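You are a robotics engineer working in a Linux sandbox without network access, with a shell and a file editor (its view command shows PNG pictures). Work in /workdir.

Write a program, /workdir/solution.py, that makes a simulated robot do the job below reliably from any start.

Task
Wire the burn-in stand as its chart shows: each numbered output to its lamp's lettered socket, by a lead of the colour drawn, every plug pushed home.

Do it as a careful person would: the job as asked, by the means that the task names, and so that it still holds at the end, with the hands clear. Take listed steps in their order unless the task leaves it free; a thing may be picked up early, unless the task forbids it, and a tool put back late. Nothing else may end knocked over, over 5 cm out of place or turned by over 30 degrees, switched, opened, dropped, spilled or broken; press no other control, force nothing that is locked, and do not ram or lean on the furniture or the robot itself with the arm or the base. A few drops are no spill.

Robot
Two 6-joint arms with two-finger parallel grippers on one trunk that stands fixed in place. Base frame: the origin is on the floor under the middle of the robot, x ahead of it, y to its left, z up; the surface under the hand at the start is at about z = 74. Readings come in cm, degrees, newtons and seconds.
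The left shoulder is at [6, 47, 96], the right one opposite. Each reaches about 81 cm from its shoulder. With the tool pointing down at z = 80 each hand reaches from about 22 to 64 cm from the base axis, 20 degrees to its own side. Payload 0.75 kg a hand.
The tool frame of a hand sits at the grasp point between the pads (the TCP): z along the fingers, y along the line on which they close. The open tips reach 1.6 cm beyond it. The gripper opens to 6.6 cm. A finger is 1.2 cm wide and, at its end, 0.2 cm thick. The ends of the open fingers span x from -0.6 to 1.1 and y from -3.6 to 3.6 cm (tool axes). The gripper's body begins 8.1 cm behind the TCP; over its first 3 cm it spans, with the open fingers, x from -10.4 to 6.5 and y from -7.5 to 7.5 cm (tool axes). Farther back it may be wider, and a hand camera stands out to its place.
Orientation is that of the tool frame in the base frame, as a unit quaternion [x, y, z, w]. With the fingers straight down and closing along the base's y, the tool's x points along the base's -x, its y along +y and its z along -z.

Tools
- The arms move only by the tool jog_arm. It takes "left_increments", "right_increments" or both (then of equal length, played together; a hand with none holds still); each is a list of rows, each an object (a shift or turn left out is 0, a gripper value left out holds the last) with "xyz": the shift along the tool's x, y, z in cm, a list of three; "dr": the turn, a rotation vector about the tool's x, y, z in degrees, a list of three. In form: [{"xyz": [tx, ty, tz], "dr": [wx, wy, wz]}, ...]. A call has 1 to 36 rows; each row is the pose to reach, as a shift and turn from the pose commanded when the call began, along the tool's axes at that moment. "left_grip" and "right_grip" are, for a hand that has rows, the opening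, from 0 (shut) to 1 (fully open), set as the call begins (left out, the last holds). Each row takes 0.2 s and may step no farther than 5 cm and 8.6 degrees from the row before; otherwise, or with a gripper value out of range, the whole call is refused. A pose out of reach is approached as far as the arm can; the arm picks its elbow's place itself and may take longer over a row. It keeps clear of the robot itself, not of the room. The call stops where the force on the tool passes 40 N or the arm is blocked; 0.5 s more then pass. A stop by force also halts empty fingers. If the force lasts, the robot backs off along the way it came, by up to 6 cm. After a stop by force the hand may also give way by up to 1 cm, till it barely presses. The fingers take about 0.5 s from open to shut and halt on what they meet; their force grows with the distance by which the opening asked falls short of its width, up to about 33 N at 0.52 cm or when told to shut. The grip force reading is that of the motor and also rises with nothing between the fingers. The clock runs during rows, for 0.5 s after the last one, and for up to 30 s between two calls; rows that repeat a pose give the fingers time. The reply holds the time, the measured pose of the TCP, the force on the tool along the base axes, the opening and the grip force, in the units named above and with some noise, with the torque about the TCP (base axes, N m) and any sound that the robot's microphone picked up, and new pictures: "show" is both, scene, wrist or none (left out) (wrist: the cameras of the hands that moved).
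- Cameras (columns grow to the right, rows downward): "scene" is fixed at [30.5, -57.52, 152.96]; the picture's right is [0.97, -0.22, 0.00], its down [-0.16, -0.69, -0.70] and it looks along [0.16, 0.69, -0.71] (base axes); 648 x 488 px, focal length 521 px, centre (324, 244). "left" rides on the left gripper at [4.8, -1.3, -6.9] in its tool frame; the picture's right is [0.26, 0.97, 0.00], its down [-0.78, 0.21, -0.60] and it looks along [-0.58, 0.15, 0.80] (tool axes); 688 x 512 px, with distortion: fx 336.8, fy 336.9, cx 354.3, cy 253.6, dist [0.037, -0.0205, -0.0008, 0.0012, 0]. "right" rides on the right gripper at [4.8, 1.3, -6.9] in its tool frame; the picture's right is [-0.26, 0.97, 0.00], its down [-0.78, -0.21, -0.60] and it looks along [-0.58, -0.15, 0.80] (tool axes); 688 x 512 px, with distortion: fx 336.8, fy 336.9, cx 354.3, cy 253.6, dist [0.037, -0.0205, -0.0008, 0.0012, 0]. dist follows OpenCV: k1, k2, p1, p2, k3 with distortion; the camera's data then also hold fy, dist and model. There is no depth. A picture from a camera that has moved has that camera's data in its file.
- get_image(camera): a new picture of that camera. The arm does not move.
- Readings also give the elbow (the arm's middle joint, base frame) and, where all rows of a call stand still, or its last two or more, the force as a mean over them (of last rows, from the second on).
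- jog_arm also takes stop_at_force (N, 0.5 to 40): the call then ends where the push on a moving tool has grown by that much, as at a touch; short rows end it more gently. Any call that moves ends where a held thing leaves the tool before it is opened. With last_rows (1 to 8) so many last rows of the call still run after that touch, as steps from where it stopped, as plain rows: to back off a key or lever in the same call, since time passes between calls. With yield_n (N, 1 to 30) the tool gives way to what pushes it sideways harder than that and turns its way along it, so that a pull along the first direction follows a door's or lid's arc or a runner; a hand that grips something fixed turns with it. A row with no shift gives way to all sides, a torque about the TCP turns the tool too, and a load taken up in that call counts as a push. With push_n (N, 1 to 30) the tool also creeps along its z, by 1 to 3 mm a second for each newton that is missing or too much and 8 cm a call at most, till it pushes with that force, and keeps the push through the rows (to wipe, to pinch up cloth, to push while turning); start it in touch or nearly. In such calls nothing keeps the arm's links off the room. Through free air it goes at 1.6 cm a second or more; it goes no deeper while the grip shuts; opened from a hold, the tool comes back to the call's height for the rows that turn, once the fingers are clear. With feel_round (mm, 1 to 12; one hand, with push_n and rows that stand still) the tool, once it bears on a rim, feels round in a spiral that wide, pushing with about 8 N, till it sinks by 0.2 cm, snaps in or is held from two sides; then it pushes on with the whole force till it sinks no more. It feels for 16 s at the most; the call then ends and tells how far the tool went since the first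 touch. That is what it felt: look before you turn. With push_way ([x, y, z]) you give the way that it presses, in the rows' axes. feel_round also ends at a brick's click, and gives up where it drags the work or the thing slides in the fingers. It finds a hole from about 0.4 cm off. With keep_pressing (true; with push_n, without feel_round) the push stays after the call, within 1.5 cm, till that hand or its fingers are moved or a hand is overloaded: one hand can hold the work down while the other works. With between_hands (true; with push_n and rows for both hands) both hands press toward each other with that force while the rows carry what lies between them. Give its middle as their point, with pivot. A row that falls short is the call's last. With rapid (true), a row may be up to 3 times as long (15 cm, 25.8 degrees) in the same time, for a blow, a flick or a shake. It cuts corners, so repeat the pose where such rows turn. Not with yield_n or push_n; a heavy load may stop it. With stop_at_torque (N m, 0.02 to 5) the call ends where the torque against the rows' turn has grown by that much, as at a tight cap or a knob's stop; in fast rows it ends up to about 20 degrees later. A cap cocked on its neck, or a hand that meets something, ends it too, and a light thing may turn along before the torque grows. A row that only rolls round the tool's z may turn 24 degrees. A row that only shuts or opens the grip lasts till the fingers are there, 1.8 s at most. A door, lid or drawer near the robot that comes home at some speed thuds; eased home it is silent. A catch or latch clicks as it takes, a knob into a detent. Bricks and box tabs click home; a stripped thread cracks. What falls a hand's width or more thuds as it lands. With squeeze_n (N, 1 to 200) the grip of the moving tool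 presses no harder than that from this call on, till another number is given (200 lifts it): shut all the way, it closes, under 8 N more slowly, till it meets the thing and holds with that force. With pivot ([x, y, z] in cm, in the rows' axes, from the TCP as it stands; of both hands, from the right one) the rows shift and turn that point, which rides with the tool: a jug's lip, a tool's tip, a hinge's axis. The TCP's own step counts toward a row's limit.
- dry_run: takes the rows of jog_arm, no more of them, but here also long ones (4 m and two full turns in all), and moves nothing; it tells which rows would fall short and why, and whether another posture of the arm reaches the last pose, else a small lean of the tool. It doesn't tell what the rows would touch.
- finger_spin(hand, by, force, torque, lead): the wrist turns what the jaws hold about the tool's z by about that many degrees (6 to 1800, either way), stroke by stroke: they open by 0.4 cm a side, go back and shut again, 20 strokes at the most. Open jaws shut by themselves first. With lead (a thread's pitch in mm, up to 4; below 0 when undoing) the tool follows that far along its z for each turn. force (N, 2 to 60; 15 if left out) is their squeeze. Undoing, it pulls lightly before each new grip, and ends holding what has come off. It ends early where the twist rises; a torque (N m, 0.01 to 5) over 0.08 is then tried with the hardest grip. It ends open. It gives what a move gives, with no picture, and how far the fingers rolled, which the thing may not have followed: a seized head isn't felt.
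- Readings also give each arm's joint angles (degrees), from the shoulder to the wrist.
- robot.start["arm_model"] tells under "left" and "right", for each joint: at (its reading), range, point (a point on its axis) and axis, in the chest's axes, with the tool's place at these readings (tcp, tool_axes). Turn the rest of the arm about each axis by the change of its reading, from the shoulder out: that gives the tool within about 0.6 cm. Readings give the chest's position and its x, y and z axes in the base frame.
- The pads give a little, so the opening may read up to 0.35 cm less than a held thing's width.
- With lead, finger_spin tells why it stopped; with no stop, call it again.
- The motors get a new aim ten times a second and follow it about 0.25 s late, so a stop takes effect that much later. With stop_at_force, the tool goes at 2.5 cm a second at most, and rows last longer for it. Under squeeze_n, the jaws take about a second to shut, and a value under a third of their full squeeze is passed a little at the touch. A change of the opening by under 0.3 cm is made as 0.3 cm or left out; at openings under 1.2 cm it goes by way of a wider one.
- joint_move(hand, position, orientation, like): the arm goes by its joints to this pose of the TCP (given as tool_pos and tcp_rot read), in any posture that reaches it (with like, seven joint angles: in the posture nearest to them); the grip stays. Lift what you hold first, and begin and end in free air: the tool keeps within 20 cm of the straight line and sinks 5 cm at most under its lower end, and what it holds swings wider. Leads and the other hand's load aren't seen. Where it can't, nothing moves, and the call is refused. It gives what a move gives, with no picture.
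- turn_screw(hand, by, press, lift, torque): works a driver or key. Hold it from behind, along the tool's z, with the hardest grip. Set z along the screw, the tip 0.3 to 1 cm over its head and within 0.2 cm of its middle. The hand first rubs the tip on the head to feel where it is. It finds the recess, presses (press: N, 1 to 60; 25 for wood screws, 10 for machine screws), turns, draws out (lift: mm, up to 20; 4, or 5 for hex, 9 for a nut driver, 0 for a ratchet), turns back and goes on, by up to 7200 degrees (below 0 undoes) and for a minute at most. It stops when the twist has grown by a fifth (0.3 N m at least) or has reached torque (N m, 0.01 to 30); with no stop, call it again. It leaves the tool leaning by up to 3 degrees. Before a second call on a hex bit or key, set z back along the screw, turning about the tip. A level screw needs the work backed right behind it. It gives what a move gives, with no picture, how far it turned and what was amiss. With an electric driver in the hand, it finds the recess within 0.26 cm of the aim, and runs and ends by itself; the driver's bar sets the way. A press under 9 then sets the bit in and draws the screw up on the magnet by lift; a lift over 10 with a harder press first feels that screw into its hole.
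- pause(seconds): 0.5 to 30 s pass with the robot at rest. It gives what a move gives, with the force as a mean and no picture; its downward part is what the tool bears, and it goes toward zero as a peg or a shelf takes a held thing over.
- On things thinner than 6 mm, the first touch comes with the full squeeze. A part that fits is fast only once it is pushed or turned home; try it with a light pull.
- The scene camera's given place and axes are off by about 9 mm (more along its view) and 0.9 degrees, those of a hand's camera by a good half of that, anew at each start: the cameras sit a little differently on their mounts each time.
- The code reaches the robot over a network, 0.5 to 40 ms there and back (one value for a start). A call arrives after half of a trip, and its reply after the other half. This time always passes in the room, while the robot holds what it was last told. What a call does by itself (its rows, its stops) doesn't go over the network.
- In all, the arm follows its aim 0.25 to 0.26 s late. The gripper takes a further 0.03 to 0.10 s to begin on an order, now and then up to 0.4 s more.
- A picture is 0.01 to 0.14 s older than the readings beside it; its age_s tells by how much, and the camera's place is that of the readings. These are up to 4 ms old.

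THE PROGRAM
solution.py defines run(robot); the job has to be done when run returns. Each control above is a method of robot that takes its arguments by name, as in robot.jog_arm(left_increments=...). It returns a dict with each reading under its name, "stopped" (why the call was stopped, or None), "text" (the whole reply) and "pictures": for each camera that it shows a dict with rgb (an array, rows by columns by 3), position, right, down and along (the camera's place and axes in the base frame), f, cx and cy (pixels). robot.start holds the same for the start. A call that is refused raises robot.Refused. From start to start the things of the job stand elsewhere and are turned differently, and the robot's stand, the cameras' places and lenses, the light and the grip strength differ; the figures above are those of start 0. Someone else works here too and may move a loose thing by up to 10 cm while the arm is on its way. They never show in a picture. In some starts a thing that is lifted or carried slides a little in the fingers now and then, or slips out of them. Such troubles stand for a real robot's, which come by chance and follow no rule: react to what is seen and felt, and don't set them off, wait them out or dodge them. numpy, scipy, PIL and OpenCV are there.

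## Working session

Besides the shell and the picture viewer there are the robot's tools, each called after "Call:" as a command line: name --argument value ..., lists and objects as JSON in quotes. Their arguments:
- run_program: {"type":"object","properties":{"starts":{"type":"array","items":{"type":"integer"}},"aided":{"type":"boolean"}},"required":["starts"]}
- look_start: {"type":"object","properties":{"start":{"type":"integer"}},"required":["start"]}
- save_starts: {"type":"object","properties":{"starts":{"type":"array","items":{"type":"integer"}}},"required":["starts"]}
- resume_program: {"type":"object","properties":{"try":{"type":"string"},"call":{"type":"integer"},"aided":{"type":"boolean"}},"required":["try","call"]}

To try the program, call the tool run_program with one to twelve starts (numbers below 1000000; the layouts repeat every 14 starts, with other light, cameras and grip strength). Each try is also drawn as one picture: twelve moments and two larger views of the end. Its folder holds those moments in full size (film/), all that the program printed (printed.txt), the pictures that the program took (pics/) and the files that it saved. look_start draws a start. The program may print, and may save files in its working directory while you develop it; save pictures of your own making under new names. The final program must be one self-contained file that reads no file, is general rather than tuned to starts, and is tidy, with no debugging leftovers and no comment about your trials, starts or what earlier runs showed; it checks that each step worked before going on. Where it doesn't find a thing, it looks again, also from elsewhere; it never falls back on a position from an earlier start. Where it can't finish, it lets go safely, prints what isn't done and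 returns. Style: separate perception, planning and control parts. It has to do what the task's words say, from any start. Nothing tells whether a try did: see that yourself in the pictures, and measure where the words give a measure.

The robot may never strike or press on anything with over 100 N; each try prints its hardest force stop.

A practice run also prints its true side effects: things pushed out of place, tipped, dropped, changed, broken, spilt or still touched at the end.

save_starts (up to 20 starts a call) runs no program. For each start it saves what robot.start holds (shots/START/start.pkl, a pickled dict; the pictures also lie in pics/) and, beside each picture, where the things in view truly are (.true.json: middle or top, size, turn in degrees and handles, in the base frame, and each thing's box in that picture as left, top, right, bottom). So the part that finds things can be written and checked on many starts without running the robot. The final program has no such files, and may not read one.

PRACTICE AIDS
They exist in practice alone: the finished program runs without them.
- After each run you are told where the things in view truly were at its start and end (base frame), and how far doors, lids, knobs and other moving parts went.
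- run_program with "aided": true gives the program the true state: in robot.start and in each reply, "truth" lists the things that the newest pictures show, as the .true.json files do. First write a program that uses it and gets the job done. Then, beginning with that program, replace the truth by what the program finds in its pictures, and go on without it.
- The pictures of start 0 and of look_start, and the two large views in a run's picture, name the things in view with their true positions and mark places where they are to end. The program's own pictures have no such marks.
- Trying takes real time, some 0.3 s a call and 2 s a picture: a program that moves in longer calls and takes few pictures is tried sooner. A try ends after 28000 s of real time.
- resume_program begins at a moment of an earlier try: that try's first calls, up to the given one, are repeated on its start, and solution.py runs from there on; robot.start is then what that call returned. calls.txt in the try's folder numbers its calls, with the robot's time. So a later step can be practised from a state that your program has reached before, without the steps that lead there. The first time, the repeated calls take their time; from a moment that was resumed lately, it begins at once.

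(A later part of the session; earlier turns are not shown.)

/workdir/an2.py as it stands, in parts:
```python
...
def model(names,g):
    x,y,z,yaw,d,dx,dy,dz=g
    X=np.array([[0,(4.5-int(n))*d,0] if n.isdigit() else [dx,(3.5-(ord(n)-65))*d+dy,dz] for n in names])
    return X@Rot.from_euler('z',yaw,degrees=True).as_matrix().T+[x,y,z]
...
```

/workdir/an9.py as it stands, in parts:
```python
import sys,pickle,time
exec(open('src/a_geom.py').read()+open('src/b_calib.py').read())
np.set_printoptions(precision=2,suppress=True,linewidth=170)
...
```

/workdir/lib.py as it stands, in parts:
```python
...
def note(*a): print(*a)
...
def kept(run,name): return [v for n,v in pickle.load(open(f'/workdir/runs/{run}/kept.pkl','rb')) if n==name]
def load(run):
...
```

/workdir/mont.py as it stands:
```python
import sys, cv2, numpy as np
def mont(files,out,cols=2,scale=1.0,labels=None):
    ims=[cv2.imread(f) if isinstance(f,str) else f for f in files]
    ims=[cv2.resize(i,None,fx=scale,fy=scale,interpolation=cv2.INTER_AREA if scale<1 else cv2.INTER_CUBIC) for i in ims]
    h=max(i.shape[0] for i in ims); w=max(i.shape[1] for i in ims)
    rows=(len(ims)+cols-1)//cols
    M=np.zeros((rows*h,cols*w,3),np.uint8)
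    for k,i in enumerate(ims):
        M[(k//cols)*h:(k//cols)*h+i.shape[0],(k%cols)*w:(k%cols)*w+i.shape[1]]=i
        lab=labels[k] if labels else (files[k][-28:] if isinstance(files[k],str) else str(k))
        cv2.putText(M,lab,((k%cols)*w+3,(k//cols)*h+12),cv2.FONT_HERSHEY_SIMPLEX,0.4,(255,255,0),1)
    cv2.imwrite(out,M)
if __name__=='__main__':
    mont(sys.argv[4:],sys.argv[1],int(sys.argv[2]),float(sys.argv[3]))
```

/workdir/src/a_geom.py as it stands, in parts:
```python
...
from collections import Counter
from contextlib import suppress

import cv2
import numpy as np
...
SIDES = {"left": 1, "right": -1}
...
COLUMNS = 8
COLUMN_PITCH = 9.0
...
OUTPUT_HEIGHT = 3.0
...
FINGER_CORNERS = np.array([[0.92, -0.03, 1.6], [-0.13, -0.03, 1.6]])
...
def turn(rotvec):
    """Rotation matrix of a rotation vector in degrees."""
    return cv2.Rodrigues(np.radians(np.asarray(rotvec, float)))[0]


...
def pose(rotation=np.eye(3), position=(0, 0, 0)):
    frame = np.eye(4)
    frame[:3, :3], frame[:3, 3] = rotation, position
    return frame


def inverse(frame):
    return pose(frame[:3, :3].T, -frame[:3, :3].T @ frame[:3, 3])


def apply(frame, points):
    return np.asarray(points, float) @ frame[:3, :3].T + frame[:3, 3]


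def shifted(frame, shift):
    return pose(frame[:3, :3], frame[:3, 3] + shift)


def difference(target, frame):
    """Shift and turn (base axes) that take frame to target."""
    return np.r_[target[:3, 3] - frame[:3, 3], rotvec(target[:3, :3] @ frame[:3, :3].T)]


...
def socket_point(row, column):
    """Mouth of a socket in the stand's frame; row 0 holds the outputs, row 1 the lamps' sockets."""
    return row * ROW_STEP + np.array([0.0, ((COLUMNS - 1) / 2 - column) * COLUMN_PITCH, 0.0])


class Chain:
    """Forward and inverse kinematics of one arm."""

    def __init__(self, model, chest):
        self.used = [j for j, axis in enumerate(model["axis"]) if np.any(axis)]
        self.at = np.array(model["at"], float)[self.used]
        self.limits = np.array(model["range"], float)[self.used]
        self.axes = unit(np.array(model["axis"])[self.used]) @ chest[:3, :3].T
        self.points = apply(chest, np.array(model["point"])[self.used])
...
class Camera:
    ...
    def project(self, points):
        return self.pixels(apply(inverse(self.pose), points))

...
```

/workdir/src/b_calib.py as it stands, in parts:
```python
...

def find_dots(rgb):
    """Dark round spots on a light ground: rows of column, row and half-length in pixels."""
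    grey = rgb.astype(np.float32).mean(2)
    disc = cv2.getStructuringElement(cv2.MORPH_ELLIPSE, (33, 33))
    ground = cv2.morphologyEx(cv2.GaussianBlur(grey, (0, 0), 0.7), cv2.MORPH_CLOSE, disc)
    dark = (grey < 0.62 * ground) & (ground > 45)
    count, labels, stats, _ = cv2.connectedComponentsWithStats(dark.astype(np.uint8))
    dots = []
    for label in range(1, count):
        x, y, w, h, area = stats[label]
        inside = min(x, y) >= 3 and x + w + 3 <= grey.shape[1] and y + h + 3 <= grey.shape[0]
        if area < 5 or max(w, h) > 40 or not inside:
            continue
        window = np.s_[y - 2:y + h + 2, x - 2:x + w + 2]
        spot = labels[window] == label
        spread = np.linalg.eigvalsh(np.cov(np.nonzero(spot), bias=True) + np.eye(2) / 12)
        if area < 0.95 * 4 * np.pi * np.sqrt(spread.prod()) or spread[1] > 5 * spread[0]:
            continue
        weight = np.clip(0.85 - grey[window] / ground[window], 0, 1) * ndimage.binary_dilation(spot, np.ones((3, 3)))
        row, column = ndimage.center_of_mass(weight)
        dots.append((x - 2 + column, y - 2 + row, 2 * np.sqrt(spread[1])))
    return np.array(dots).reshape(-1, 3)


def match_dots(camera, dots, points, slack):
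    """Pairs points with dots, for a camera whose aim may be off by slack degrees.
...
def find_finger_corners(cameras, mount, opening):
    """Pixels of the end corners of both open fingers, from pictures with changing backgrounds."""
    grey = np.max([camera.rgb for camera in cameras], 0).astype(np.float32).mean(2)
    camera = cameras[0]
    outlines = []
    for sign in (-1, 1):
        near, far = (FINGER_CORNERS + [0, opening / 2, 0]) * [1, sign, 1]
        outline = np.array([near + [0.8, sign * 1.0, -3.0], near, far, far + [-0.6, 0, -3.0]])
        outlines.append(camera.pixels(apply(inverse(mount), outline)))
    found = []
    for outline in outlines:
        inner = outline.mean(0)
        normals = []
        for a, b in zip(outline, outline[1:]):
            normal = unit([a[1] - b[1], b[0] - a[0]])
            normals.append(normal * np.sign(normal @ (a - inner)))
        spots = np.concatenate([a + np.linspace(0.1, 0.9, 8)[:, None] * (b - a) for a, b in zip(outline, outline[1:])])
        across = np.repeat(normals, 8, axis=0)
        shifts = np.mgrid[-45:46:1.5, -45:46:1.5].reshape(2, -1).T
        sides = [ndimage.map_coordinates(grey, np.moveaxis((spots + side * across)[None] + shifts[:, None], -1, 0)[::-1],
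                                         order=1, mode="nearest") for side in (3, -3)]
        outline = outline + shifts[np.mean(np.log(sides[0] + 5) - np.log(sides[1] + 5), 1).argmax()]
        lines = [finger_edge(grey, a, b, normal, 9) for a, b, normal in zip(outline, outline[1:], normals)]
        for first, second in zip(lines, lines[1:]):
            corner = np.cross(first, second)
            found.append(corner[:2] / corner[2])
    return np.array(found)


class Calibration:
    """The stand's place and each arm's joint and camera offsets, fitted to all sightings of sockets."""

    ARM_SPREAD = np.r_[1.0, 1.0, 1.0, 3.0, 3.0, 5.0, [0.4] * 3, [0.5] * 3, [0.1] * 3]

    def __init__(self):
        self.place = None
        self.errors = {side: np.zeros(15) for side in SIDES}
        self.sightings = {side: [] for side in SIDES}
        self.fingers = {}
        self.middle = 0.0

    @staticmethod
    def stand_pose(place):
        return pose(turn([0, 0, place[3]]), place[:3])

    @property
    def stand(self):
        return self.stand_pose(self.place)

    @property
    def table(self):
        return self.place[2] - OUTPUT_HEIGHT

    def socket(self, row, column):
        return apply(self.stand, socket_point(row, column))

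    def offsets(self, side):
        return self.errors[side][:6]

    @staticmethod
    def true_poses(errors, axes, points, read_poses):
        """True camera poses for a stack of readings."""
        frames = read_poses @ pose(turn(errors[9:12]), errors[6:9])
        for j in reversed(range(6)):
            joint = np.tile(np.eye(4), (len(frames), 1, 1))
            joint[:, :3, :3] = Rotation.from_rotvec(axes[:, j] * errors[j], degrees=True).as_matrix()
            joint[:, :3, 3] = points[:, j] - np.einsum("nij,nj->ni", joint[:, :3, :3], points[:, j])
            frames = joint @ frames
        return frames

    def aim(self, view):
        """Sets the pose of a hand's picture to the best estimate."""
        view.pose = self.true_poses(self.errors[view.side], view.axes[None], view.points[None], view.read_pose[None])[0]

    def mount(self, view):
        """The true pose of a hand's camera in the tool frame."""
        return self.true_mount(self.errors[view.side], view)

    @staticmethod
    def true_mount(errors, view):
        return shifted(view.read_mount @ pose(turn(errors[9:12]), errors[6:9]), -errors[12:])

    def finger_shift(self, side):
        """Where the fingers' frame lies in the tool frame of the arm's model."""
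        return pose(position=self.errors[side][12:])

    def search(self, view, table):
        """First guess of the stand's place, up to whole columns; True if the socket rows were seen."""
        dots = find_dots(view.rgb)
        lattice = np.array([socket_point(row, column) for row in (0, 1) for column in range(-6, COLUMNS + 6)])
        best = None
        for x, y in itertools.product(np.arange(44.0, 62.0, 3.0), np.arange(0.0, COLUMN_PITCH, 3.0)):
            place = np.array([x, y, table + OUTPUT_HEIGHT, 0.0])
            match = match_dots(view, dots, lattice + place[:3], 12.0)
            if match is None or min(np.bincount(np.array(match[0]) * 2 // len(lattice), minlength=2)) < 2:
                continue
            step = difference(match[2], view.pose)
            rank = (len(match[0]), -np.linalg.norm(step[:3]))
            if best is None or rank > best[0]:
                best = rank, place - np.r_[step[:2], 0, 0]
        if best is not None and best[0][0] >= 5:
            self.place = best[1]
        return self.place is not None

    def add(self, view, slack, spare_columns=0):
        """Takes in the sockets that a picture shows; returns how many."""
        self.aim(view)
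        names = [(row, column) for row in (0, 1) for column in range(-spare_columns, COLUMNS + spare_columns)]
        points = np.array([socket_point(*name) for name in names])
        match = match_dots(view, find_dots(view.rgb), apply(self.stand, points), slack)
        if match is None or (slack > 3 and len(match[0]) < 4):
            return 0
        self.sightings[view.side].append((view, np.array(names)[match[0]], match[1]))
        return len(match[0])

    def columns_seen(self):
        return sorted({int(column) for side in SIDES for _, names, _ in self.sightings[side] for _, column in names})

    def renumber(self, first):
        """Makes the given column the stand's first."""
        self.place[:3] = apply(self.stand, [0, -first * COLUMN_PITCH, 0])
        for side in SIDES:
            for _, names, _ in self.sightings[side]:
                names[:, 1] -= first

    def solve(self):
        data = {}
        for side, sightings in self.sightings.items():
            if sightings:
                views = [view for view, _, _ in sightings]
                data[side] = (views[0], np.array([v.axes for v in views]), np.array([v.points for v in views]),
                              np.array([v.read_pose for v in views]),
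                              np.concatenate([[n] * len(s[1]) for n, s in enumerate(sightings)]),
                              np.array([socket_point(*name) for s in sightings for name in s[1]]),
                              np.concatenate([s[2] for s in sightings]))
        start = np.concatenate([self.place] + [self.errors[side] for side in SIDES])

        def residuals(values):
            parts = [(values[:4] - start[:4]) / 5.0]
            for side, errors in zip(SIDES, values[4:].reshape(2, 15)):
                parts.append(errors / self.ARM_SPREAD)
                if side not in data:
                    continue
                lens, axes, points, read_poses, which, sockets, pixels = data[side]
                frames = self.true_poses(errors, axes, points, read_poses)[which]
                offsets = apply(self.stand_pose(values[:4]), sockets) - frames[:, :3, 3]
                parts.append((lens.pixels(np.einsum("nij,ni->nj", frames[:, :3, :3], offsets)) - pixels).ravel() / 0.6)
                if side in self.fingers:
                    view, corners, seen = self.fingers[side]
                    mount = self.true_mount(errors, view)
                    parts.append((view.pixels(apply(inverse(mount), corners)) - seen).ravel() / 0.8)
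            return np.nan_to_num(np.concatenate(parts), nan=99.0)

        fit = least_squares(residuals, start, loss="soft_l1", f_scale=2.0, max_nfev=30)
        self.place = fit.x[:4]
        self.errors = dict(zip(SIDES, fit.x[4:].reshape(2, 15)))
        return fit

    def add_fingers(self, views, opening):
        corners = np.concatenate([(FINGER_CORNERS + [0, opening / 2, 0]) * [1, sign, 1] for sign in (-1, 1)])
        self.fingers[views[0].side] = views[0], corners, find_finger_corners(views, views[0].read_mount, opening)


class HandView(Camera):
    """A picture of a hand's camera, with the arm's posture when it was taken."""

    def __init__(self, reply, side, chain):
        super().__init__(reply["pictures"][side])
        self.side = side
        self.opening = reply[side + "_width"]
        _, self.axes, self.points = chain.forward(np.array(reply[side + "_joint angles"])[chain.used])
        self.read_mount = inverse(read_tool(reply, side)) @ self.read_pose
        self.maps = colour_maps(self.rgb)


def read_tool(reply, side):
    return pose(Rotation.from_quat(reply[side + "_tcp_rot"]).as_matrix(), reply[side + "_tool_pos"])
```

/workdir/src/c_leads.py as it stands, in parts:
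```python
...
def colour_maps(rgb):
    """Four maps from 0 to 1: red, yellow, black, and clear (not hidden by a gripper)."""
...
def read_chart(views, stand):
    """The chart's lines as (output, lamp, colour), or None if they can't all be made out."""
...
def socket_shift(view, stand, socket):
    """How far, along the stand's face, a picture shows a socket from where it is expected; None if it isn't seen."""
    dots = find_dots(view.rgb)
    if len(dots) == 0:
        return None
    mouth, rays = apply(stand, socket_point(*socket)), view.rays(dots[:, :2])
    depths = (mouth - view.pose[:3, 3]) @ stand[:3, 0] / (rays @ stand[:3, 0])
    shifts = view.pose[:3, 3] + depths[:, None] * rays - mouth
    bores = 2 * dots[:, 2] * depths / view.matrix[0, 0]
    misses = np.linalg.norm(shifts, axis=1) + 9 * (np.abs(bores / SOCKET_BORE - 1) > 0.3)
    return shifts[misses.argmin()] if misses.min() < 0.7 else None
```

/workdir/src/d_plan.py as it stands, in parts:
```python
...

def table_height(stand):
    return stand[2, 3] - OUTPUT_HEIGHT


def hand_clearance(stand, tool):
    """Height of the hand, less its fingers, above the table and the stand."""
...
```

```bash
cd /workdir && cat lib.py an17.py an14.py short.py && ls runs | tr '\n' ' '
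```

```text
import sys,pickle,time,glob
for f in sorted(glob.glob('/workdir/src/[a-z]_*.py')): exec(compile(open(f).read(),f,'exec'))
from mont import mont
np.set_printoptions(precision=2,suppress=True,linewidth=190)
def note(*a): print(*a)
def keep(*a): pass
class LazyView(HandView):
    def __init__(s,*a):
        global colour_maps
        real=colour_maps; colour_maps=lambda rgb:None
        super().__init__(*a); colour_maps=real; del s.maps
    def __getattr__(s,n):
        if n=='maps': s.maps=colour_maps(s.rgb); return s.maps
        raise AttributeError(n)
def kept(run,name): return [v for n,v in pickle.load(open(f'/workdir/runs/{run}/kept.pkl','rb')) if n==name]
def load(run):
    log=pickle.load(open(f'/workdir/runs/{run}/log.pkl','rb'))
    st=log[0][2]
    ch={s:Chain(st['arm_model'][s],pose(np.eye(3),[0,0,96])) for s in SIDES}
    V=[]
    files={c:iter(sorted(glob.glob(f'/workdir/runs/{run}/pics/*_{c}.png'),key=lambda f:int(f.split('/')[-1].split('_')[0]))) for c in ('left','right','scene')}
    for n,kw,r in log:
        for c,p in r.get('pictures',{}).items():
            if 'rgb' not in p: p['file']=next(files[c]); p['rgb']=cv2.imread(p['file'])[...,::-1]
    for i,(n,kw,r) in enumerate(log):
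        for s in SIDES:
            if s in r.get('pictures',{}) and n!='get_image':
                v=LazyView(r,s,ch[s]); v.call=i; v.reply=r; V.append(v)
    return log,ch,V
def loadcal(run):
    log,ch,V=load(run)
    C=Calibration(); C.place,C.errors=pickle.load(open(f'/workdir/runs/{run}/cal.pkl','rb')) if run<'008' else kept(run,'cal')[0]
    for v in V: C.aim(v)
    return log,ch,V,C
def true_tool(r,s,ch,C):
    q=np.array(r[s+'_joint angles'])[ch[s].used]
    return ch[s].forward(q+C.offsets(s))[0]@C.finger_shift(s)
def truths(log):
    T={}
    for n,kw,r in log:
        for t in r.get('truth',[]):
            if 'plug' in t['name']: T[tuple(np.round(t['centre'][:2],0))]=t
    return list(T.values())
def truth_frame(t):
    F=pose(plug_rotation(t['yaw']+90),t['centre']); F[2,3]=74.65
    return F@pose(position=[0.8,0,0])
def topdown(views,z,x0=18,x1=60,y0=-55,y1=55,s=10):
    xs=np.arange(x1,x0,-1/s); ys=np.arange(y1,y0,-1/s)
    G=np.zeros((len(xs),len(ys),3)); G[...,0]=xs[:,None]; G[...,1]=ys[None]; G[...,2]=z
    acc=np.zeros(G.shape); W=np.zeros(G.shape[:2])
    for v in views:
        w=v.sample(v.maps,G)[...,3]*(1/np.linalg.norm(G-v.pose[:3,3],axis=2))**6*1e8
        acc+=v.sample(v.rgb,G)*w[...,None]; W+=w
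    im=np.clip(1.3*acc/(W[...,None]+1e-9),0,255).astype(np.uint8)[...,::-1].copy()
    px=lambda p:(int(round((y1-p[1])*s)),int(round((x1-p[0])*s)))
    return im,px,G
def surveys(run,which=None,y0=-60,y1=55,s=8):
    log,ch,V,C=loadcal(run); ims=[]
    for k,(call,n,plugs) in enumerate(kept(run,'survey')):
        if which is not None and k not in which: continue
        S=[v for v in V if v.call<call][-n:]
        im,px,G=topdown(S,75,x0=18,x1=58,y0=y0,y1=y1,s=s)
        for c,F,q,sock,cord,doubt in plugs:
            cv2.arrowedLine(im,px(F[:3,3]),px(apply(F,[3,0,0])),(255,255,255) if cord is not None else (255,0,255),1)
            if cord is not None: cv2.polylines(im,[np.array([px(p) for p in cord])],False,(255,128,0),1)
        cv2.putText(im,f'call {call}',(30,12),0,0.4,(255,255,255))
        ims.append(im)
    return ims
def pics(run,calls,out='tmp/m.png',cols=3,scale=0.66,crop=None,gain=1.4):
    log,ch,V=load(run); W=[v for v in V if v.call in calls]
    ims=[np.clip(v.rgb[::-1,::-1,::-1]*gain,0,255).astype(np.uint8) for v in W] if crop is None else [np.clip(v.rgb[crop[0]:crop[1],crop[2]:crop[3]][::-1,::-1,::-1]*gain,0,255).astype(np.uint8) for v in W]
    mont(ims,out,cols,scale,[f'{v.call} {v.side}' for v in W])
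def leads(run,side):
    """per call: read angles, command angles, joint torque from wrench"""
    log=pickle.load(open(f'/workdir/runs/{run}/log.pkl','rb'))
    class Rb: start=log[0][2]
    A=Arm(Rb,side,Calibration()); cmd=A.chain.forward(A.read_angles)[0]; out=[]; ok=True
    for i,(n,kw,r) in enumerate(log[1:],1):
        if side+'_increments' not in kw: continue
        A.take(r); row=kw[side+'_increments'][-1]
        cmd=cmd@pose(turn(row['dr']),row['xyz'])
        if r['stopped']: cmd=A.chain.forward(A.read_angles)[0]; ok=True
        elif 'push_n' in kw: ok=False
        q=A.chain.solve(cmd,A.read_angles)
        if q is None or not ok: continue
        J=A.chain.jacobian(A.read_angles)[1]
        tau=(np.degrees(J[:3])/100).T@np.array(r[side+'_wrist_force'])+J[3:].T@np.array(r[side+'_wrist_torque'])
        out.append((i,A.read_angles.copy(),q,tau,r))
    return out
def leads2(run,side):
    log=pickle.load(open(f'/workdir/runs/{run}/log.pkl','rb'))
    ch=Chain(log[0][2]['arm_model'][side],pose(np.eye(3),[0,0,96]))
    def rd(r):
        coarse=np.array(r[side+'_joint angles'],float)[ch.used]; tool,J=ch.jacobian(coarse)
        w=np.r_[[100]*3,[20]*3]
        return coarse+np.linalg.lstsq(np.vstack([J*w[:,None],np.eye(6)/0.04]),np.r_[difference(read_tool(r,side),tool)*w,np.zeros(6)],rcond=None)[0]
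    cmd=ch.forward(rd(log[0][2]))[0]; out=[]; ok=True
    for i,(n,kw,r) in enumerate(log[1:],1):
        if n=='joint_move' and kw['hand']==side:
            cmd=pose(Rotation.from_quat(kw['orientation']).as_matrix(),kw['position']); ok=True
        elif side+'_increments' in kw:
            row=kw[side+'_increments'][-1]; cmd=cmd@pose(turn(row['dr']),row['xyz'])
        else: continue
        qr=rd(r)
        if r['stopped']: cmd=ch.forward(qr)[0]; ok=True
        elif 'push_n' in kw: ok=False
        q=ch.solve(cmd,qr)
        if q is None or not ok: continue
        J=ch.jacobian(qr)[1]
        tau=(np.degrees(J[:3])/100).T@np.array(r.get(side+'_mean force',r[side+'_wrist_force']))+J[3:].T@np.array(r[side+'_wrist_torque'])
        out.append((i,qr,q,tau,r))
    return out
def scatter(series,title='',w=440,h=300,lines=False):
    im=np.full((h,w,3),255,np.uint8); X=np.concatenate([s[0] for s in series]); Y=np.concatenate([s[1] for s in series])
    x0,x1,y0,y1=X.min(),X.max()+1e-9,Y.min(),Y.max()+1e-9
    px=lambda x,y:(int(40+(x-x0)/(x1-x0)*(w-55)),int(h-25-(y-y0)/(y1-y0)*(h-45)))
    for lo,hi,ax in((x0,x1,0),(y0,y1,1)):
        st=min([m*10.0**e for e in range(-3,4) for m in(1,2,5) if m*10.0**e>=(hi-lo)/8])
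        for v in np.arange(np.ceil(lo/st),np.floor(hi/st)+1)*st:
            a,b=(px(v,y0),px(v,y1)) if ax==0 else (px(x0,v),px(x1,v))
            cv2.line(im,a,b,(150,150,150) if abs(v)<1e-9 else (225,225,225)); cv2.putText(im,'%g'%round(v,4),(a[0]-10,h-8) if ax==0 else (2,a[1]+4),0,0.35,(0,0,0))
    cols=[(255,0,0),(0,0,255),(0,150,0),(200,0,200),(0,160,200),(120,120,0),(0,0,0),(130,130,130)]
    for k,(xs,ys) in enumerate(series):
        for x,y in zip(xs,ys): cv2.circle(im,px(x,y),2,cols[k%8],-1)
        if lines: cv2.polylines(im,[np.array([px(x,y) for x,y in zip(xs,ys)])],False,cols[k%8],1)
    cv2.putText(im,title,(45,12),0,0.45,(0,0,0)); return im
exec(open('lib.py').read())
ims=[]
for s in range(8):
    log,ch,V=load(f'011_start{s}')
    V=[v for v in V if v.call>0][:18]
    for side in SIDES:
        W=[v for v in V if v.side==side]
        c=find_finger_corners(W,W[0].read_mount,6.59)
        corners = np.concatenate([(FINGER_CORNERS + [0, 6.59 / 2, 0]) * [1, sign, 1] for sign in (-1, 1)])
        e=W[0].pixels(apply(inverse(W[0].read_mount),corners))
        print(s,side,(c-e).round().ravel())
        if (s,side) in ((1,'right'),(7,'left'),(4,'right'),(6,'left')):
            im=np.max([v.rgb for v in W],0)[...,::-1].copy()
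            for p in c: cv2.circle(im,tuple(int(x) for x in p),3,(0,0,255),1)
            for p in e: cv2.circle(im,tuple(int(x) for x in p),3,(0,255,0),1)
            ims.append(im[80:400,100:600])
mont(ims,'tmp/m.png',2,1.0)
exec(open('lib.py').read())
def mkjob(run):
    log,ch,V,C=loadcal(run)
    class Rb: start=log[0][2]
    Rb.log=log
    J=Job(Rb); J.calibration.place,J.calibration.errors=C.place,C.errors
    J.chart=[(0, 2, 0), (1, 0, 1), (2, 1, 1), (3, 5, 0), (4, 3, 1), (5, 4, 0), (6, 7, 0), (7, 6, 1)]
    return J,V
def replay(J,V,rec):
    call,n,plugs=rec; W=[v for v in V if v.call<call][-n:]
    J.snapped={p[3]:next(l for l in J.chart if p[3] in line_sockets(l)) for p in plugs if p[3]}
    t=time.time(); ok=J.read_table(W); t1=time.time(); pl=J.plan(); 
    return W,pl,ok,t1-t,time.time()-t1
def draw(J,W,pl,y0=-55,y1=55,s=7):
    im,px,G=topdown(W,75,x0=17,x1=58,y0=y0,y1=y1,s=s)
    for p in J.plugs:
        cv2.arrowedLine(im,px(p.centre),px(apply(p.frame,[3,0,0])),(255,0,255) if p.cord is None else (0,0,0) if p.trapped else (255,255,255),1)
        if p.cord is not None: cv2.polylines(im,[np.array([px(q) for q in p.cord])],False,(255,128,0),1)
    if pl:
        m=pl[0]; cv2.arrowedLine(im,px(m.frame[:3,3]),px(m.way[-1][:3,3]),(255,255,0),2)
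        cv2.putText(im,f'{type(m).__name__} {m.socket} {m.arm.side} roll {m.roll} cost {m.cost:.1f}',(10,im.shape[0]-6),0,0.5,(255,255,255))
    return im
if __name__=='__main__':
  ims=[]
  for run,calls in (('010_start0',(38,521)),('010_start3',(38,422,503,674)),('010_start6',(38,463)),('010_start2',(38,116,324,646))):
    J,V=mkjob(run)
    for rec in kept(run,'survey'):
        if rec[0] in calls:
            W,pl,ok,a,b=replay(J,V,rec); print(run,rec[0],ok,round(a,1),round(b,1)); ims.append(draw(J,W,pl))
  mont(ims,'tmp/m.png',2,1.0)
import sys,re
def short(run,lo=0,hi=10**9,quiet=False):
    L=open(f'/workdir/runs/{run}/notes.txt').read().split('\n'); last=None; out=[]; call=0
    for l in L:
        l=re.sub(r'\s+',' ',l.replace('array','').replace('np.float64','')).strip()
        if l.startswith('survey'):
            call=int(l.split()[1]); last=re.sub(r' t [\d.]+$','',l).replace('survey','S').replace(' seated','').replace(' loose','').replace(' []','')
        elif l.startswith('MOVE'):
            m=re.match(r'MOVE \((\d), (\d), \d\) (\w) \[ ?([-\d.]+) ([-\d.]+) ([-\d.]+) ?\] (-?\d+) -> (.*) (left|right) hold \[ ?([-\d.]+) ([-\d.]+) ([-\d.]+) ?\] roll (\S+) grip (\w+) cost (\S+) .*call (\d+)',l)
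            g=m.groups(); dest=g[7]
            if 'T' in dest:
                n=[float(x) for x in re.findall(r'-?\d+\.?\d*',dest)]; dest=('TOW %.0f,%.0f>'%(n[0],n[1]) if 'Tow' in dest else 'REL ')+'%.0f,%.0f h%.0f'%(n[3],n[4],n[6])
            call=int(g[15])
            if lo<=call<=hi: out.append(f'{g[15]} L{g[0]}{g[1]} {g[2]}({float(g[3]):.0f},{float(g[4]):.0f},{float(g[5])-74.6:.1f}) h{g[6]} {dest} {g[8][0]} {"F" if abs(float(g[11]))>90 else ""}l{-float(g[10]):.0f} r{float(g[12]):.0f} g{g[13]} c{g[14]}'+('' if quiet or not last else ' | '+last.split(' ',2)[2]))
            last=None
        elif re.match(r'(SETBACK|STOPPED|REACH|HEARD|MISW|calibrated|STUCK|NOTE)',l) and lo<=call<=hi: out.append('   '+l[:130])
    if last: out.append(last)
    return out
if __name__=='__main__':
    a=[x for x in sys.argv[1:] if x!='-q']
    print('\n'.join(short(a[0],*map(int,a[1:]),quiet='-q' in sys.argv)))
002_start1 003_start0 004_start0 004_start14 005_start8 006_start0 007_start11 007_start2 007_start3 007_start6 008_start0 008_start2 008_start3 008_start6 009_start0 009_start3 009_start6 010_start0 010_start2 010_start3 010_start6 011_start0 011_start1 011_start2 011_start3 011_start4 011_start5 011_start6 011_start7 # notes (dev only)
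```

```bash
cd /workdir && python3 - <<'EOF'
import re
p='src/b_calib.py'; s=open(p).read()
s=s.replace("shifts = np.mgrid[-45:46:1.5, -45:46:1.5].reshape(2, -1).T","shifts = np.mgrid[-100:101:2, -100:101:2].reshape(2, -1).T")
a=s.index("class Calibration:"); b=s.index("class HandView(Camera):")
new='''class Calibration:
    """The stand's place and each arm's joint, camera and finger offsets, fitted to sightings of sockets."""

    ARM_SPREAD = np.r_[1.0, 0.5, 0.5, 3.0, 3.0, 5.0, 0.45, 0.45, 0.8, [0.5] * 3, [0.1] * 3]

    def __init__(self):
        self.place = np.array([0.0, 0.0, NOMINAL_TABLE + OUTPUT_HEIGHT, 0.0])
        self.errors = {side: np.zeros(15) for side in SIDES}
        self.sightings = {side: [] for side in SIDES}
        self.fingers = {}

    @staticmethod
    def stand_pose(place):
        return pose(turn([0, 0, place[3]]), place[:3])

    @property
    def stand(self):
        return self.stand_pose(self.place)

    @property
    def table(self):
        return table_height(self.stand)

    def offsets(self, side):
        return self.errors[side][:6]

    def finger_shift(self, side):
        """Where the fingers' frame lies in the tool frame of the arm's model."""
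        return pose(position=self.errors[side][12:])

    @staticmethod
    def true_poses(errors, axes, points, read_poses):
        """True camera poses for a stack of readings."""
        frames = read_poses @ pose(turn(errors[9:12]), errors[6:9])
        for j in reversed(range(6)):
            joint = np.tile(np.eye(4), (len(frames), 1, 1))
            joint[:, :3, :3] = Rotation.from_rotvec(axes[:, j] * errors[j], degrees=True).as_matrix()
            joint[:, :3, 3] = points[:, j] - np.einsum("nij,nj->ni", joint[:, :3, :3], points[:, j])
            frames = joint @ frames
        return frames

    def aim(self, view):
        """Sets the pose of a hand's picture to the best estimate."""
        view.pose = self.true_poses(self.errors[view.side], view.axes[None], view.points[None], view.read_pose[None])[0]

    def search(self, view):
        """Guesses the stand's place, up to whole columns; True if the picture shows both rows of sockets."""
        self.aim(view)
        lattice = np.array([socket_point(row, column) for row in (0, 1) for column in ANY_COLUMNS])
        guesses = []
        for x, y in itertools.product(np.arange(44.0, 62.0, 3.0), np.arange(0.0, COLUMN_PITCH, 3.0)):
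            place = np.r_[x, y, self.place[2:]]
            match = match_dots(view, view.dots, lattice + place[:3], 12.0)
            if match is not None and len(match[0]) >= 5 and min(np.bincount(np.array(match[0]) // len(ANY_COLUMNS), minlength=2)) >= 2:
                step = difference(match[2], view.pose)
                guesses.append((len(match[0]) - 0.1 * np.linalg.norm(step[:3]), place - np.r_[step[:2], 0, 0]))
        if guesses:
            self.place = max(guesses, key=lambda guess: guess[0])[1]
        return bool(guesses)

    def add(self, view, slack, columns):
        """Takes in the sockets that a picture shows; returns how many."""
        self.aim(view)
        names = np.array([(row, column) for row in (0, 1) for column in columns])
        match = match_dots(view, view.dots, apply(self.stand, [socket_point(*name) for name in names]), slack)
        if match is None or (slack > 3 and len(match[0]) < 4):
            return 0
        self.sightings[view.side].append((view, names[match[0]], match[1]))
        return len(match[0])

    def match_anew(self, views, columns):
        """Matches all pictures again under the present estimate; returns in how many of them each column shows."""
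        self.sightings = {side: [] for side in SIDES}
        for view in views:
            self.add(view, 2.5, columns)
        return Counter(int(column) for side in SIDES for _, names, _ in self.sightings[side] for _, column in names)

    def solve(self):
        data = {}
        for side, sightings in self.sightings.items():
            if sightings:
                views = [view for view, _, _ in sightings]
                data[side] = (np.array([v.axes for v in views]), np.array([v.points for v in views]), np.array([v.read_pose for v in views]),
                              np.concatenate([[n] * len(s[1]) for n, s in enumerate(sightings)]),
                              np.array([socket_point(*name) for s in sightings for name in s[1]]),
                              np.concatenate([s[2] for s in sightings]))
        start = np.concatenate([self.place] + [self.errors[side] for side in SIDES])

        def residuals(values):
            parts = [(values[:4] - start[:4]) / 5.0]
            for side, errors in zip(SIDES, values[4:].reshape(2, 15)):
                parts.append(errors / self.ARM_SPREAD)
                if side in self.fingers:
                    lens, corners, seen = self.fingers[side]
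                    mount = shifted(lens.read_mount @ pose(turn(errors[9:12]), errors[6:9]), -errors[12:])
                    parts.append((lens.pixels(apply(inverse(mount), corners)) - seen).ravel() / 0.8)
                if side in data:
                    axes, points, read_poses, which, sockets, pixels = data[side]
                    frames = self.true_poses(errors, axes, points, read_poses)[which]
                    offsets = apply(self.stand_pose(values[:4]), sockets) - frames[:, :3, 3]
                    parts.append((lens.pixels(np.einsum("nij,ni->nj", frames[:, :3, :3], offsets)) - pixels).ravel() / 0.6)
            return np.nan_to_num(np.concatenate(parts), nan=99.0)

        fit = least_squares(residuals, start, loss="soft_l1", f_scale=2.0, max_nfev=30)
        self.place = fit.x[:4]
        self.errors = dict(zip(SIDES, fit.x[4:].reshape(2, 15)))
        self.fit_rms = np.sqrt(np.mean(fit.fun ** 2))  # dev

    def adopt(self, other, side):
        self.errors[side], self.fingers[side] = other.errors[side], other.fingers[side]

    def fit(self, views):
        """Fits everything to the pictures of both hands; True if they show the whole stand."""
        for side in SIDES:
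            own = calibrate_arm([view for view in views if view.side == side])
            if own is None:
                return False
            self.adopt(own, side)
            if side == "left":
                self.place, self.sightings = own.place, own.sightings
            else:
                columns = round(apply(inverse(self.stand), own.stand[:3, 3])[1] / COLUMN_PITCH)
                self.sightings[side] = [(view, names - [0, columns], pixels) for view, names, pixels in own.sightings[side]]
        self.solve()
        seen = self.match_anew(views, ANY_COLUMNS)
        first = max(ANY_COLUMNS, key=lambda first: sum(seen[first + n] for n in range(COLUMNS)))
        self.place[:3] = apply(self.stand, [0, -first * COLUMN_PITCH, 0])
        seen = self.match_anew(views, range(COLUMNS))
        self.solve()
        self.seen = seen  # dev
        for view in views:
            self.aim(view)
        return all(seen[column] for column in range(COLUMNS))


def calibrate_arm(views):
    """The calibration of one arm that explains most of its pictures, or None."""
    if len(views) < 5:
        return None
    side, unplaced = views[0].side, Calibration()
    corners = np.concatenate([(FINGER_CORNERS + [0, views[0].opening / 2, 0]) * [1, sign, 1] for sign in (-1, 1)])
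    unplaced.fingers[side] = views[0], corners, find_finger_corners(views, views[0].read_mount, views[0].opening)
    unplaced.solve()
    best = 0, None
    for seed in views:
        own = Calibration()
        own.adopt(unplaced, side)
        if not own.search(seed):
            continue
        for view in sorted(views, key=lambda view: np.linalg.norm(difference(view.read_pose, seed.read_pose) / [1, 1, 1, 2, 2, 2])):
            if own.add(view, 10 if len(own.sightings[side]) < 3 else 4, ANY_COLUMNS):
                own.solve()
        count = own.match_anew(views, ANY_COLUMNS).total()
        note("  arm", side, views.index(seed), count, len(own.sightings[side]), round(own.fit_rms, 2))  # dev
        best = max(best, (count, own), key=lambda option: option[0])
        if len(own.sightings[side]) > 0.75 * len(views):
            break
    return best[1] if best[0] >= 25 else None


'''
s=s[:a]+new+s[b:]
s=s.replace('''        self.maps = colour_maps(self.rgb)
''','''        self.maps = colour_maps(self.rgb)

    @cached_property
    def dots(self):
        return find_dots(self.rgb)
''')
s=s.replace('''def find_dots(rgb):''','''NOMINAL_TABLE = 74.0
# Until the stand's ends are known, its rows count as longer.
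ANY_COLUMNS = range(-6, COLUMNS + 6)


def find_dots(rgb):''')
open(p,'w').write(s)
p='src/a_geom.py'; s=open(p).read()
s=s.replace("from contextlib import suppress\n","from contextlib import suppress\nfrom functools import cached_property\n")
s=s.replace('''class Chain:''','''def table_height(stand):
    return stand[2, 3] - OUTPUT_HEIGHT


class Chain:''')
open(p,'w').write(s)
p='src/d_plan.py'; s=open(p).read()
s=s.replace('''def table_height(stand):
    return stand[2, 3] - OUTPUT_HEIGHT


''','')
open(p,'w').write(s)
p='src/c_leads.py'; s=open(p).read()
s=s.replace('''    dots = find_dots(view.rgb)
    if len(dots) == 0:''','''    dots = view.dots
    if len(dots) == 0:''')
open(p,'w').write(s)
EOF
cat > an22.py <<'EOF'
exec(open('lib.py').read())
for run in sys.argv[1:]:
    log,ch,V=load(run); V=[v for v in V if v.call>0][:18]
    t=time.time(); C=Calibration(); ok=C.fit(V); t=time.time()-t
    chart=read_chart(V,C.stand) if ok else None
    old=kept(run,'cal')
    print(run,ok,round(t),C.place,'old',old[0][0] if old else None,round(C.fit_rms,2),[C.seen[c] for c in range(8)],chart==[(0, 2, 0), (1, 0, 1), (2, 1, 1), (3, 5, 0), (4, 3, 1), (5, 4, 0), (6, 7, 0), (7, 6, 1)])
    for s in SIDES: print('     ',C.errors[s])
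EOF
(OMP_NUM_THREADS=1 python3 an22.py 011_start{0,1,2,3} > tmp/a.txt 2>&1 &  OMP_NUM_THREADS=1 python3 an22.py 011_start{4,5,6,7} > tmp/b.txt 2>&1; wait); cat tmp/a.txt tmp/b.txt
```

```text
  arm left 0 57 9 0.32
  arm right 0 41 8 0.32
011_start0 True 3 [51.24  5.94 76.93 -0.43] old [51.24  5.93 76.93 -0.43] 0.48 [7, 11, 16, 16, 9, 14, 14, 11] True
      [-0.56  0.12 -0.33  2.61 -2.22  1.92  0.46  0.04 -0.12 -0.18  0.56 -0.2   0.01  0.07  0.02]
      [-1.31  0.15  0.05  2.77 -1.01 -6.52 -0.02  0.37 -0.09 -0.1  -0.24  0.59 -0.07 -0.09 -0.15]
  arm left 0 49 9 0.33
  arm right 0 37 8 0.41
011_start1 True 2 [50.41  5.97 77.08 -0.31] old [50.4   5.94 77.13 -0.33] 0.4 [9, 10, 12, 13, 8, 9, 14, 11] True
      [ 0.77  0.22 -0.44 -1.32  0.27  0.56  0.13  0.64  0.04 -0.05  0.56 -0.15 -0.04 -0.07 -0.03]
      [-0.34 -0.06 -0.16  0.1   1.14  2.93  0.73 -0.24  1.9  -0.11  0.    0.47  0.08 -0.04 -0.  ]
  arm left 0 55 9 0.29
  arm right 0 44 8 0.31
011_start2 True 3 [50.96  6.91 76.94  0.75] old [50.96  6.91 76.94  0.75] 0.36 [9, 11, 15, 16, 8, 14, 14, 12] True
      [-1.16 -0.11  0.2   0.98  0.07 -0.46 -0.23 -0.09  0.19  0.13  0.08 -0.38  0.    0.13 -0.02]
      [-0.07 -0.06 -0.    2.27 -3.1  -1.18 -0.16  0.38  0.76 -0.03 -0.16 -0.03 -0.01  0.02  0.06]
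  arm left 0 48 9 0.5
  arm right 0 43 8 0.29
011_start3 True 3 [50.22  6.45 76.95  0.41] old [50.23  6.46 76.95  0.41] 0.53 [7, 11, 14, 14, 9, 12, 13, 11] True
      [ 1.09  0.33  0.   -3.88  0.66  0.28  0.06  0.48  0.65  0.01  0.41 -0.39 -0.04 -0.16 -0.18]
      [ 0.69  0.05 -0.31 -1.34 -0.01  0.   -0.1  -0.14  0.04 -0.03 -0.69  0.02  0.14  0.09  0.05]
  arm left 0 51 9 0.36
  arm right 0 42 8 0.58
011_start4 True 3 [49.86  6.34 76.87 -0.04] old [48.86  5.18 77.12 -1.41] 0.66 [9, 11, 11, 12, 11, 11, 14, 14] True
      [-1.11 -0.05  0.06  2.83  2.18 -0.19  0.02 -0.2   0.17  0.02 -0.3  -0.63  0.02  0.06  0.04]
      [-1.84 -0.07  0.56  4.94  1.18 -1.96 -0.34 -0.51 -1.15 -0.4   0.58 -0.48 -0.11 -0.07 -0.19]
  arm left 0 54 9 0.39
  arm right 0 42 8 0.26
011_start5 True 3 [50.62  6.02 76.78 -0.35] old [50.62  6.03 76.78 -0.34] 0.4 [7, 10, 14, 15, 9, 13, 14, 14] True
      [ 0.78  0.41  0.14 -1.4  -1.74  1.16  0.19  0.21  0.7  -0.6  -0.08 -0.34 -0.03 -0.14 -0.14]
      [-0.95  0.28 -0.31  1.9   0.78 -1.32 -0.2   0.26 -0.22  0.07  0.26  0.24  0.09 -0.05 -0.01]
  arm left 0 33 7 0.49
  arm right 0 62 9 0.31
011_start6 True 3 [50.25 -8.71 76.84  0.1 ] old [50.24 -8.7  76.84  0.11] 0.55 [13, 13, 11, 9, 13, 14, 13, 9] True
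      [-0.73 -0.23  0.15  1.56  1.05 -3.1  -0.65 -0.09  0.5  -0.68  0.34  0.46  0.12 -0.05  0.05]
      [ 0.91  0.17  0.17 -2.63 -0.13  2.37  0.01 -0.08 -0.39  0.06  0.09 -0.13  0.06  0.1  -0.06]
  arm left 0 57 9 0.73
  arm right 0 42 8 0.28
011_start7 True 3 [50.91  5.78 77.11 -0.31] old [50.9   5.77 77.1  -0.31] 0.78 [9, 10, 14, 16, 11, 15, 12, 12] True
      [-0.65 -0.19 -0.16  3.41 -1.27 -0.8  -0.15 -0.02 -1.28  0.12  0.63 -1.12 -0.01 -0.01 -0.04]
      [ 0.19  0.03  0.15 -1.89 -0.81  0.19 -0.43  0.28  0.27 -0.7   0.44  0.16  0.02 -0.04 -0.2 ]
```

```bash
cd /workdir && cat > an23.py <<'EOF'
exec(open('lib.py').read())
note=lambda *a:None
rng=np.random.default_rng(int(sys.argv[1]))
for run in sys.argv[2:]:
    log,ch,V=load(run); V=[v for v in V if v.call>0][:18]
    C=Calibration(); ok=C.fit(V)
    out=[]
    for s in SIDES:
        lens,corners,seen=C.fingers[s]; e=C.errors[s]
        mount = shifted(lens.read_mount @ pose(turn(e[9:12]), e[6:9]), -e[12:])
        fr=(lens.pixels(apply(inverse(mount), corners)) - seen).ravel()
        dr=np.concatenate([(v.project(apply(C.stand,[socket_point(*n) for n in names]))-px).ravel() for v,names,px in C.sightings[s]])
        out.append(f'{s} fing {fr.round(1)} dots {np.sqrt(np.mean(dr**2)):.2f}')
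    print(run,ok,*out)
    orig=[v.read_pose.copy() for v in V]; res=[]
    for k in range(4):
        for s in SIDES:
            e=np.r_[rng.normal(size=6)*[1,.3,.3,2.5,2,3],np.zeros(9)]
            for v,o in zip(V,orig):
                if v.side==s: v.read_pose=Calibration.true_poses(e,v.axes[None],v.points[None],o[None])[0]
        D=Calibration(); t=time.time(); ok=D.fit(V); res.append((ok,round(float(np.abs(D.place-C.place).max()),1),round(time.time()-t)))
    print('    ',res)
EOF
(OMP_NUM_THREADS=1 python3 an23.py 1 011_start{0,1,2,3} 010_start{0,2} > tmp/a.txt 2>&1 &  OMP_NUM_THREADS=1 python3 an23.py 2 011_start{4,5,6,7} 010_start{3,6} > tmp/b.txt 2>&1; wait); cat tmp/a.txt tmp/b.txt
```

```text
011_start0 True left fing [ 0.2 -0.  -0.4  0.4  0.1 -0.6 -0.2  0.2] dots 0.25 right fing [-0.1 -0.9  0.3  0.2  0.2  0.5 -0.2 -0.2] dots 0.28
     [(True, 0.0, 2), (True, 0.1, 2), (True, 0.2, 2), (True, 0.0, 2)]
011_start1 True left fing [ 0.3 -0.3 -0.2  0.7  0.4 -0.6 -0.5  0.2] dots 0.17 right fing [-0.4 -0.7  0.7  0.4 -0.4 -0.2  0.4  0.7] dots 0.15
Traceback (most recent call last):
  File "/workdir/an23.py", line 21, in <module>
    D=Calibration(); t=time.time(); ok=D.fit(V); res.append((ok,round(float(np.abs(D.place-C.place).max()),1),round(time.time()-t)))
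                                       ~~~~~^^^
  File "/workdir/src/b_calib.py", line 231, in fit
    own = calibrate_arm([view for view in views if view.side == side])
  File "/workdir/src/b_calib.py", line 270, in calibrate_arm
    note("  arm", side, views.index(seed), count, len(own.sightings[side]), round(own.fit_rms, 2))  # dev
                                                                                  ^^^^^^^^^^^
AttributeError: 'Calibration' object has no attribute 'fit_rms'
011_start4 True left fing [ 0.6 -0.4 -0.8  0.8  0.3 -0.1 -0.4 -0.3] dots 0.34 right fing [ 0.1  0.3  0.4 -0.1 -0.3 -3.1 -0.1  1.2] dots 0.33
Traceback (most recent call last):
  File "/workdir/an23.py", line 21, in <module>
    D=Calibration(); t=time.time(); ok=D.fit(V); res.append((ok,round(float(np.abs(D.place-C.place).max()),1),round(time.time()-t)))
                                       ~~~~~^^^
  File "/workdir/src/b_calib.py", line 231, in fit
    own = calibrate_arm([view for view in views if view.side == side])
  File "/workdir/src/b_calib.py", line 270, in calibrate_arm
    note("  arm", side, views.index(seed), count, len(own.sightings[side]), round(own.fit_rms, 2))  # dev
                                                                                  ^^^^^^^^^^^
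AttributeError: 'Calibration' object has no attribute 'fit_rms'
```

```bash
cd /workdir && sed -i 's/, len(own.sightings\[side\]), round(own.fit_rms, 2))  # dev/, len(own.sightings[side]))  # dev/' src/b_calib.py && (OMP_NUM_THREADS=1 python3 an23.py 1 011_start{0,1,2,3} 010_start{0,2} > tmp/a.txt 2>&1 &  OMP_NUM_THREADS=1 python3 an23.py 2 011_start{4,5,6,7} 010_start{3,6} > tmp/b.txt 2>&1; wait); cat tmp/a.txt tmp/b.txt | sed 's/  */ /g'
```

```text
011_start0 True left fing [ 0.2 -0. -0.4 0.4 0.1 -0.6 -0.2 0.2] dots 0.25 right fing [-0.1 -0.9 0.3 0.2 0.2 0.5 -0.2 -0.2] dots 0.28
 [(True, 0.0, 2), (True, 0.1, 2), (True, 0.2, 3), (True, 0.0, 2)]
011_start1 True left fing [ 0.3 -0.3 -0.2 0.7 0.4 -0.6 -0.5 0.2] dots 0.17 right fing [-0.4 -0.7 0.7 0.4 -0.4 -0.2 0.4 0.7] dots 0.15
 [(True, 0.0, 2), (True, 0.0, 2), (True, 0.1, 2), (False, 0.1, 2)]
011_start2 True left fing [-0. 0.3 -0.1 -0.1 0.2 -0.3 -0.2 -0. ] dots 0.17 right fing [-0.3 -0.3 0.2 0.4 0. 0.1 0. -0.1] dots 0.23
 [(True, 0.0, 2), (True, 0.0, 3), (True, 0.0, 2), (True, 0.0, 2)]
011_start3 True left fing [ 0.3 0.1 0. 0.3 0.1 -0.8 -0.3 0.2] dots 0.35 right fing [-0.3 -0.4 0.2 0.2 -0.1 0.5 0.1 -0.1] dots 0.23
 [(True, 0.0, 2), (True, 0.0, 2), (True, 0.0, 2), (True, 0.1, 3)]
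010_start0 True left fing [ 0.2 -0.1 -0.4 0.5 0.3 -0.3 -0.3 -0.1] dots 0.22 right fing [-0.3 -0.5 0.3 0. 0.7 1. -0.6 -0.7] dots 0.30
 [(True, 0.1, 3), (True, 0.1, 2), (True, 0.1, 2), (True, 0.0, 2)]
010_start2 True left fing [ 0. 0.2 -0.2 -0. 0.2 -0.3 -0.2 0. ] dots 0.16 right fing [-0.2 -0.5 0. 0.5 0. 0.2 0.1 -0.2] dots 0.24
 [(True, 0.0, 3), (True, 0.0, 3), (True, 0.0, 3), (True, 0.0, 3)]
011_start4 True left fing [ 0.6 -0.4 -0.8 0.8 0.3 -0.1 -0.4 -0.3] dots 0.34 right fing [ 0.1 0.3 0.4 -0.1 -0.3 -3.1 -0.1 1.2] dots 0.33
 [(True, 0.0, 2), (True, 0.0, 2), (False, 49.9, 2), (True, 0.0, 2)]
011_start5 True left fing [ 0.5 0.2 -0.2 0. 0.3 -0.2 -0.4 -0.1] dots 0.23 right fing [-0.1 -0.3 0.4 0.2 -0.3 -0.1 0.2 0.3] dots 0.18
 [(True, 0.0, 2), (True, 0.0, 2), (True, 0.1, 2), (True, 0.0, 2)]
011_start6 True left fing [ 0.7 -0.4 -0.6 0.7 0.3 -0.5 -0.5 0.4] dots 0.43 right fing [-0.2 -0.4 0.5 0.5 -0.2 0.1 -0.2 -0.1] dots 0.24
 [(True, 0.1, 2), (True, 0.0, 2), (True, 0.0, 2), (True, 0.0, 2)]
011_start7 True left fing [ 0.2 5.6 -0.5 -1.1 0.2 -0.4 0.1 -0.5] dots 0.38 right fing [ 0. -0.4 0.5 0.3 -0.4 -0.1 0. 0. ] dots 0.36
 [(True, 0.0, 3), (True, 0.0, 3), (True, 0.0, 3), (True, 0.0, 3)]
010_start3 True left fing [ 0.3 0.2 -0. 0.2 0.3 -0.6 -0.4 0. ] dots 0.36 right fing [-0.3 -0.4 0.3 0.1 -0.3 0.1 0.4 0.4] dots 0.21
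 [(True, 0.1, 2), (True, 0.0, 2), (True, 0.1, 2), (False, 50.2, 1)]
010_start6 True left fing [ 0.4 -0.3 -0.3 0.4 0.3 -0.3 -0.4 0.4] dots 0.42 right fing [-0.2 -0.3 0.6 0.2 -0.2 0.1 -0.1 0. ] dots 0.29
 [(True, 0.0, 2), (True, 0.1, 2), (True, 0.1, 2), (True, 0.1, 2)]
```

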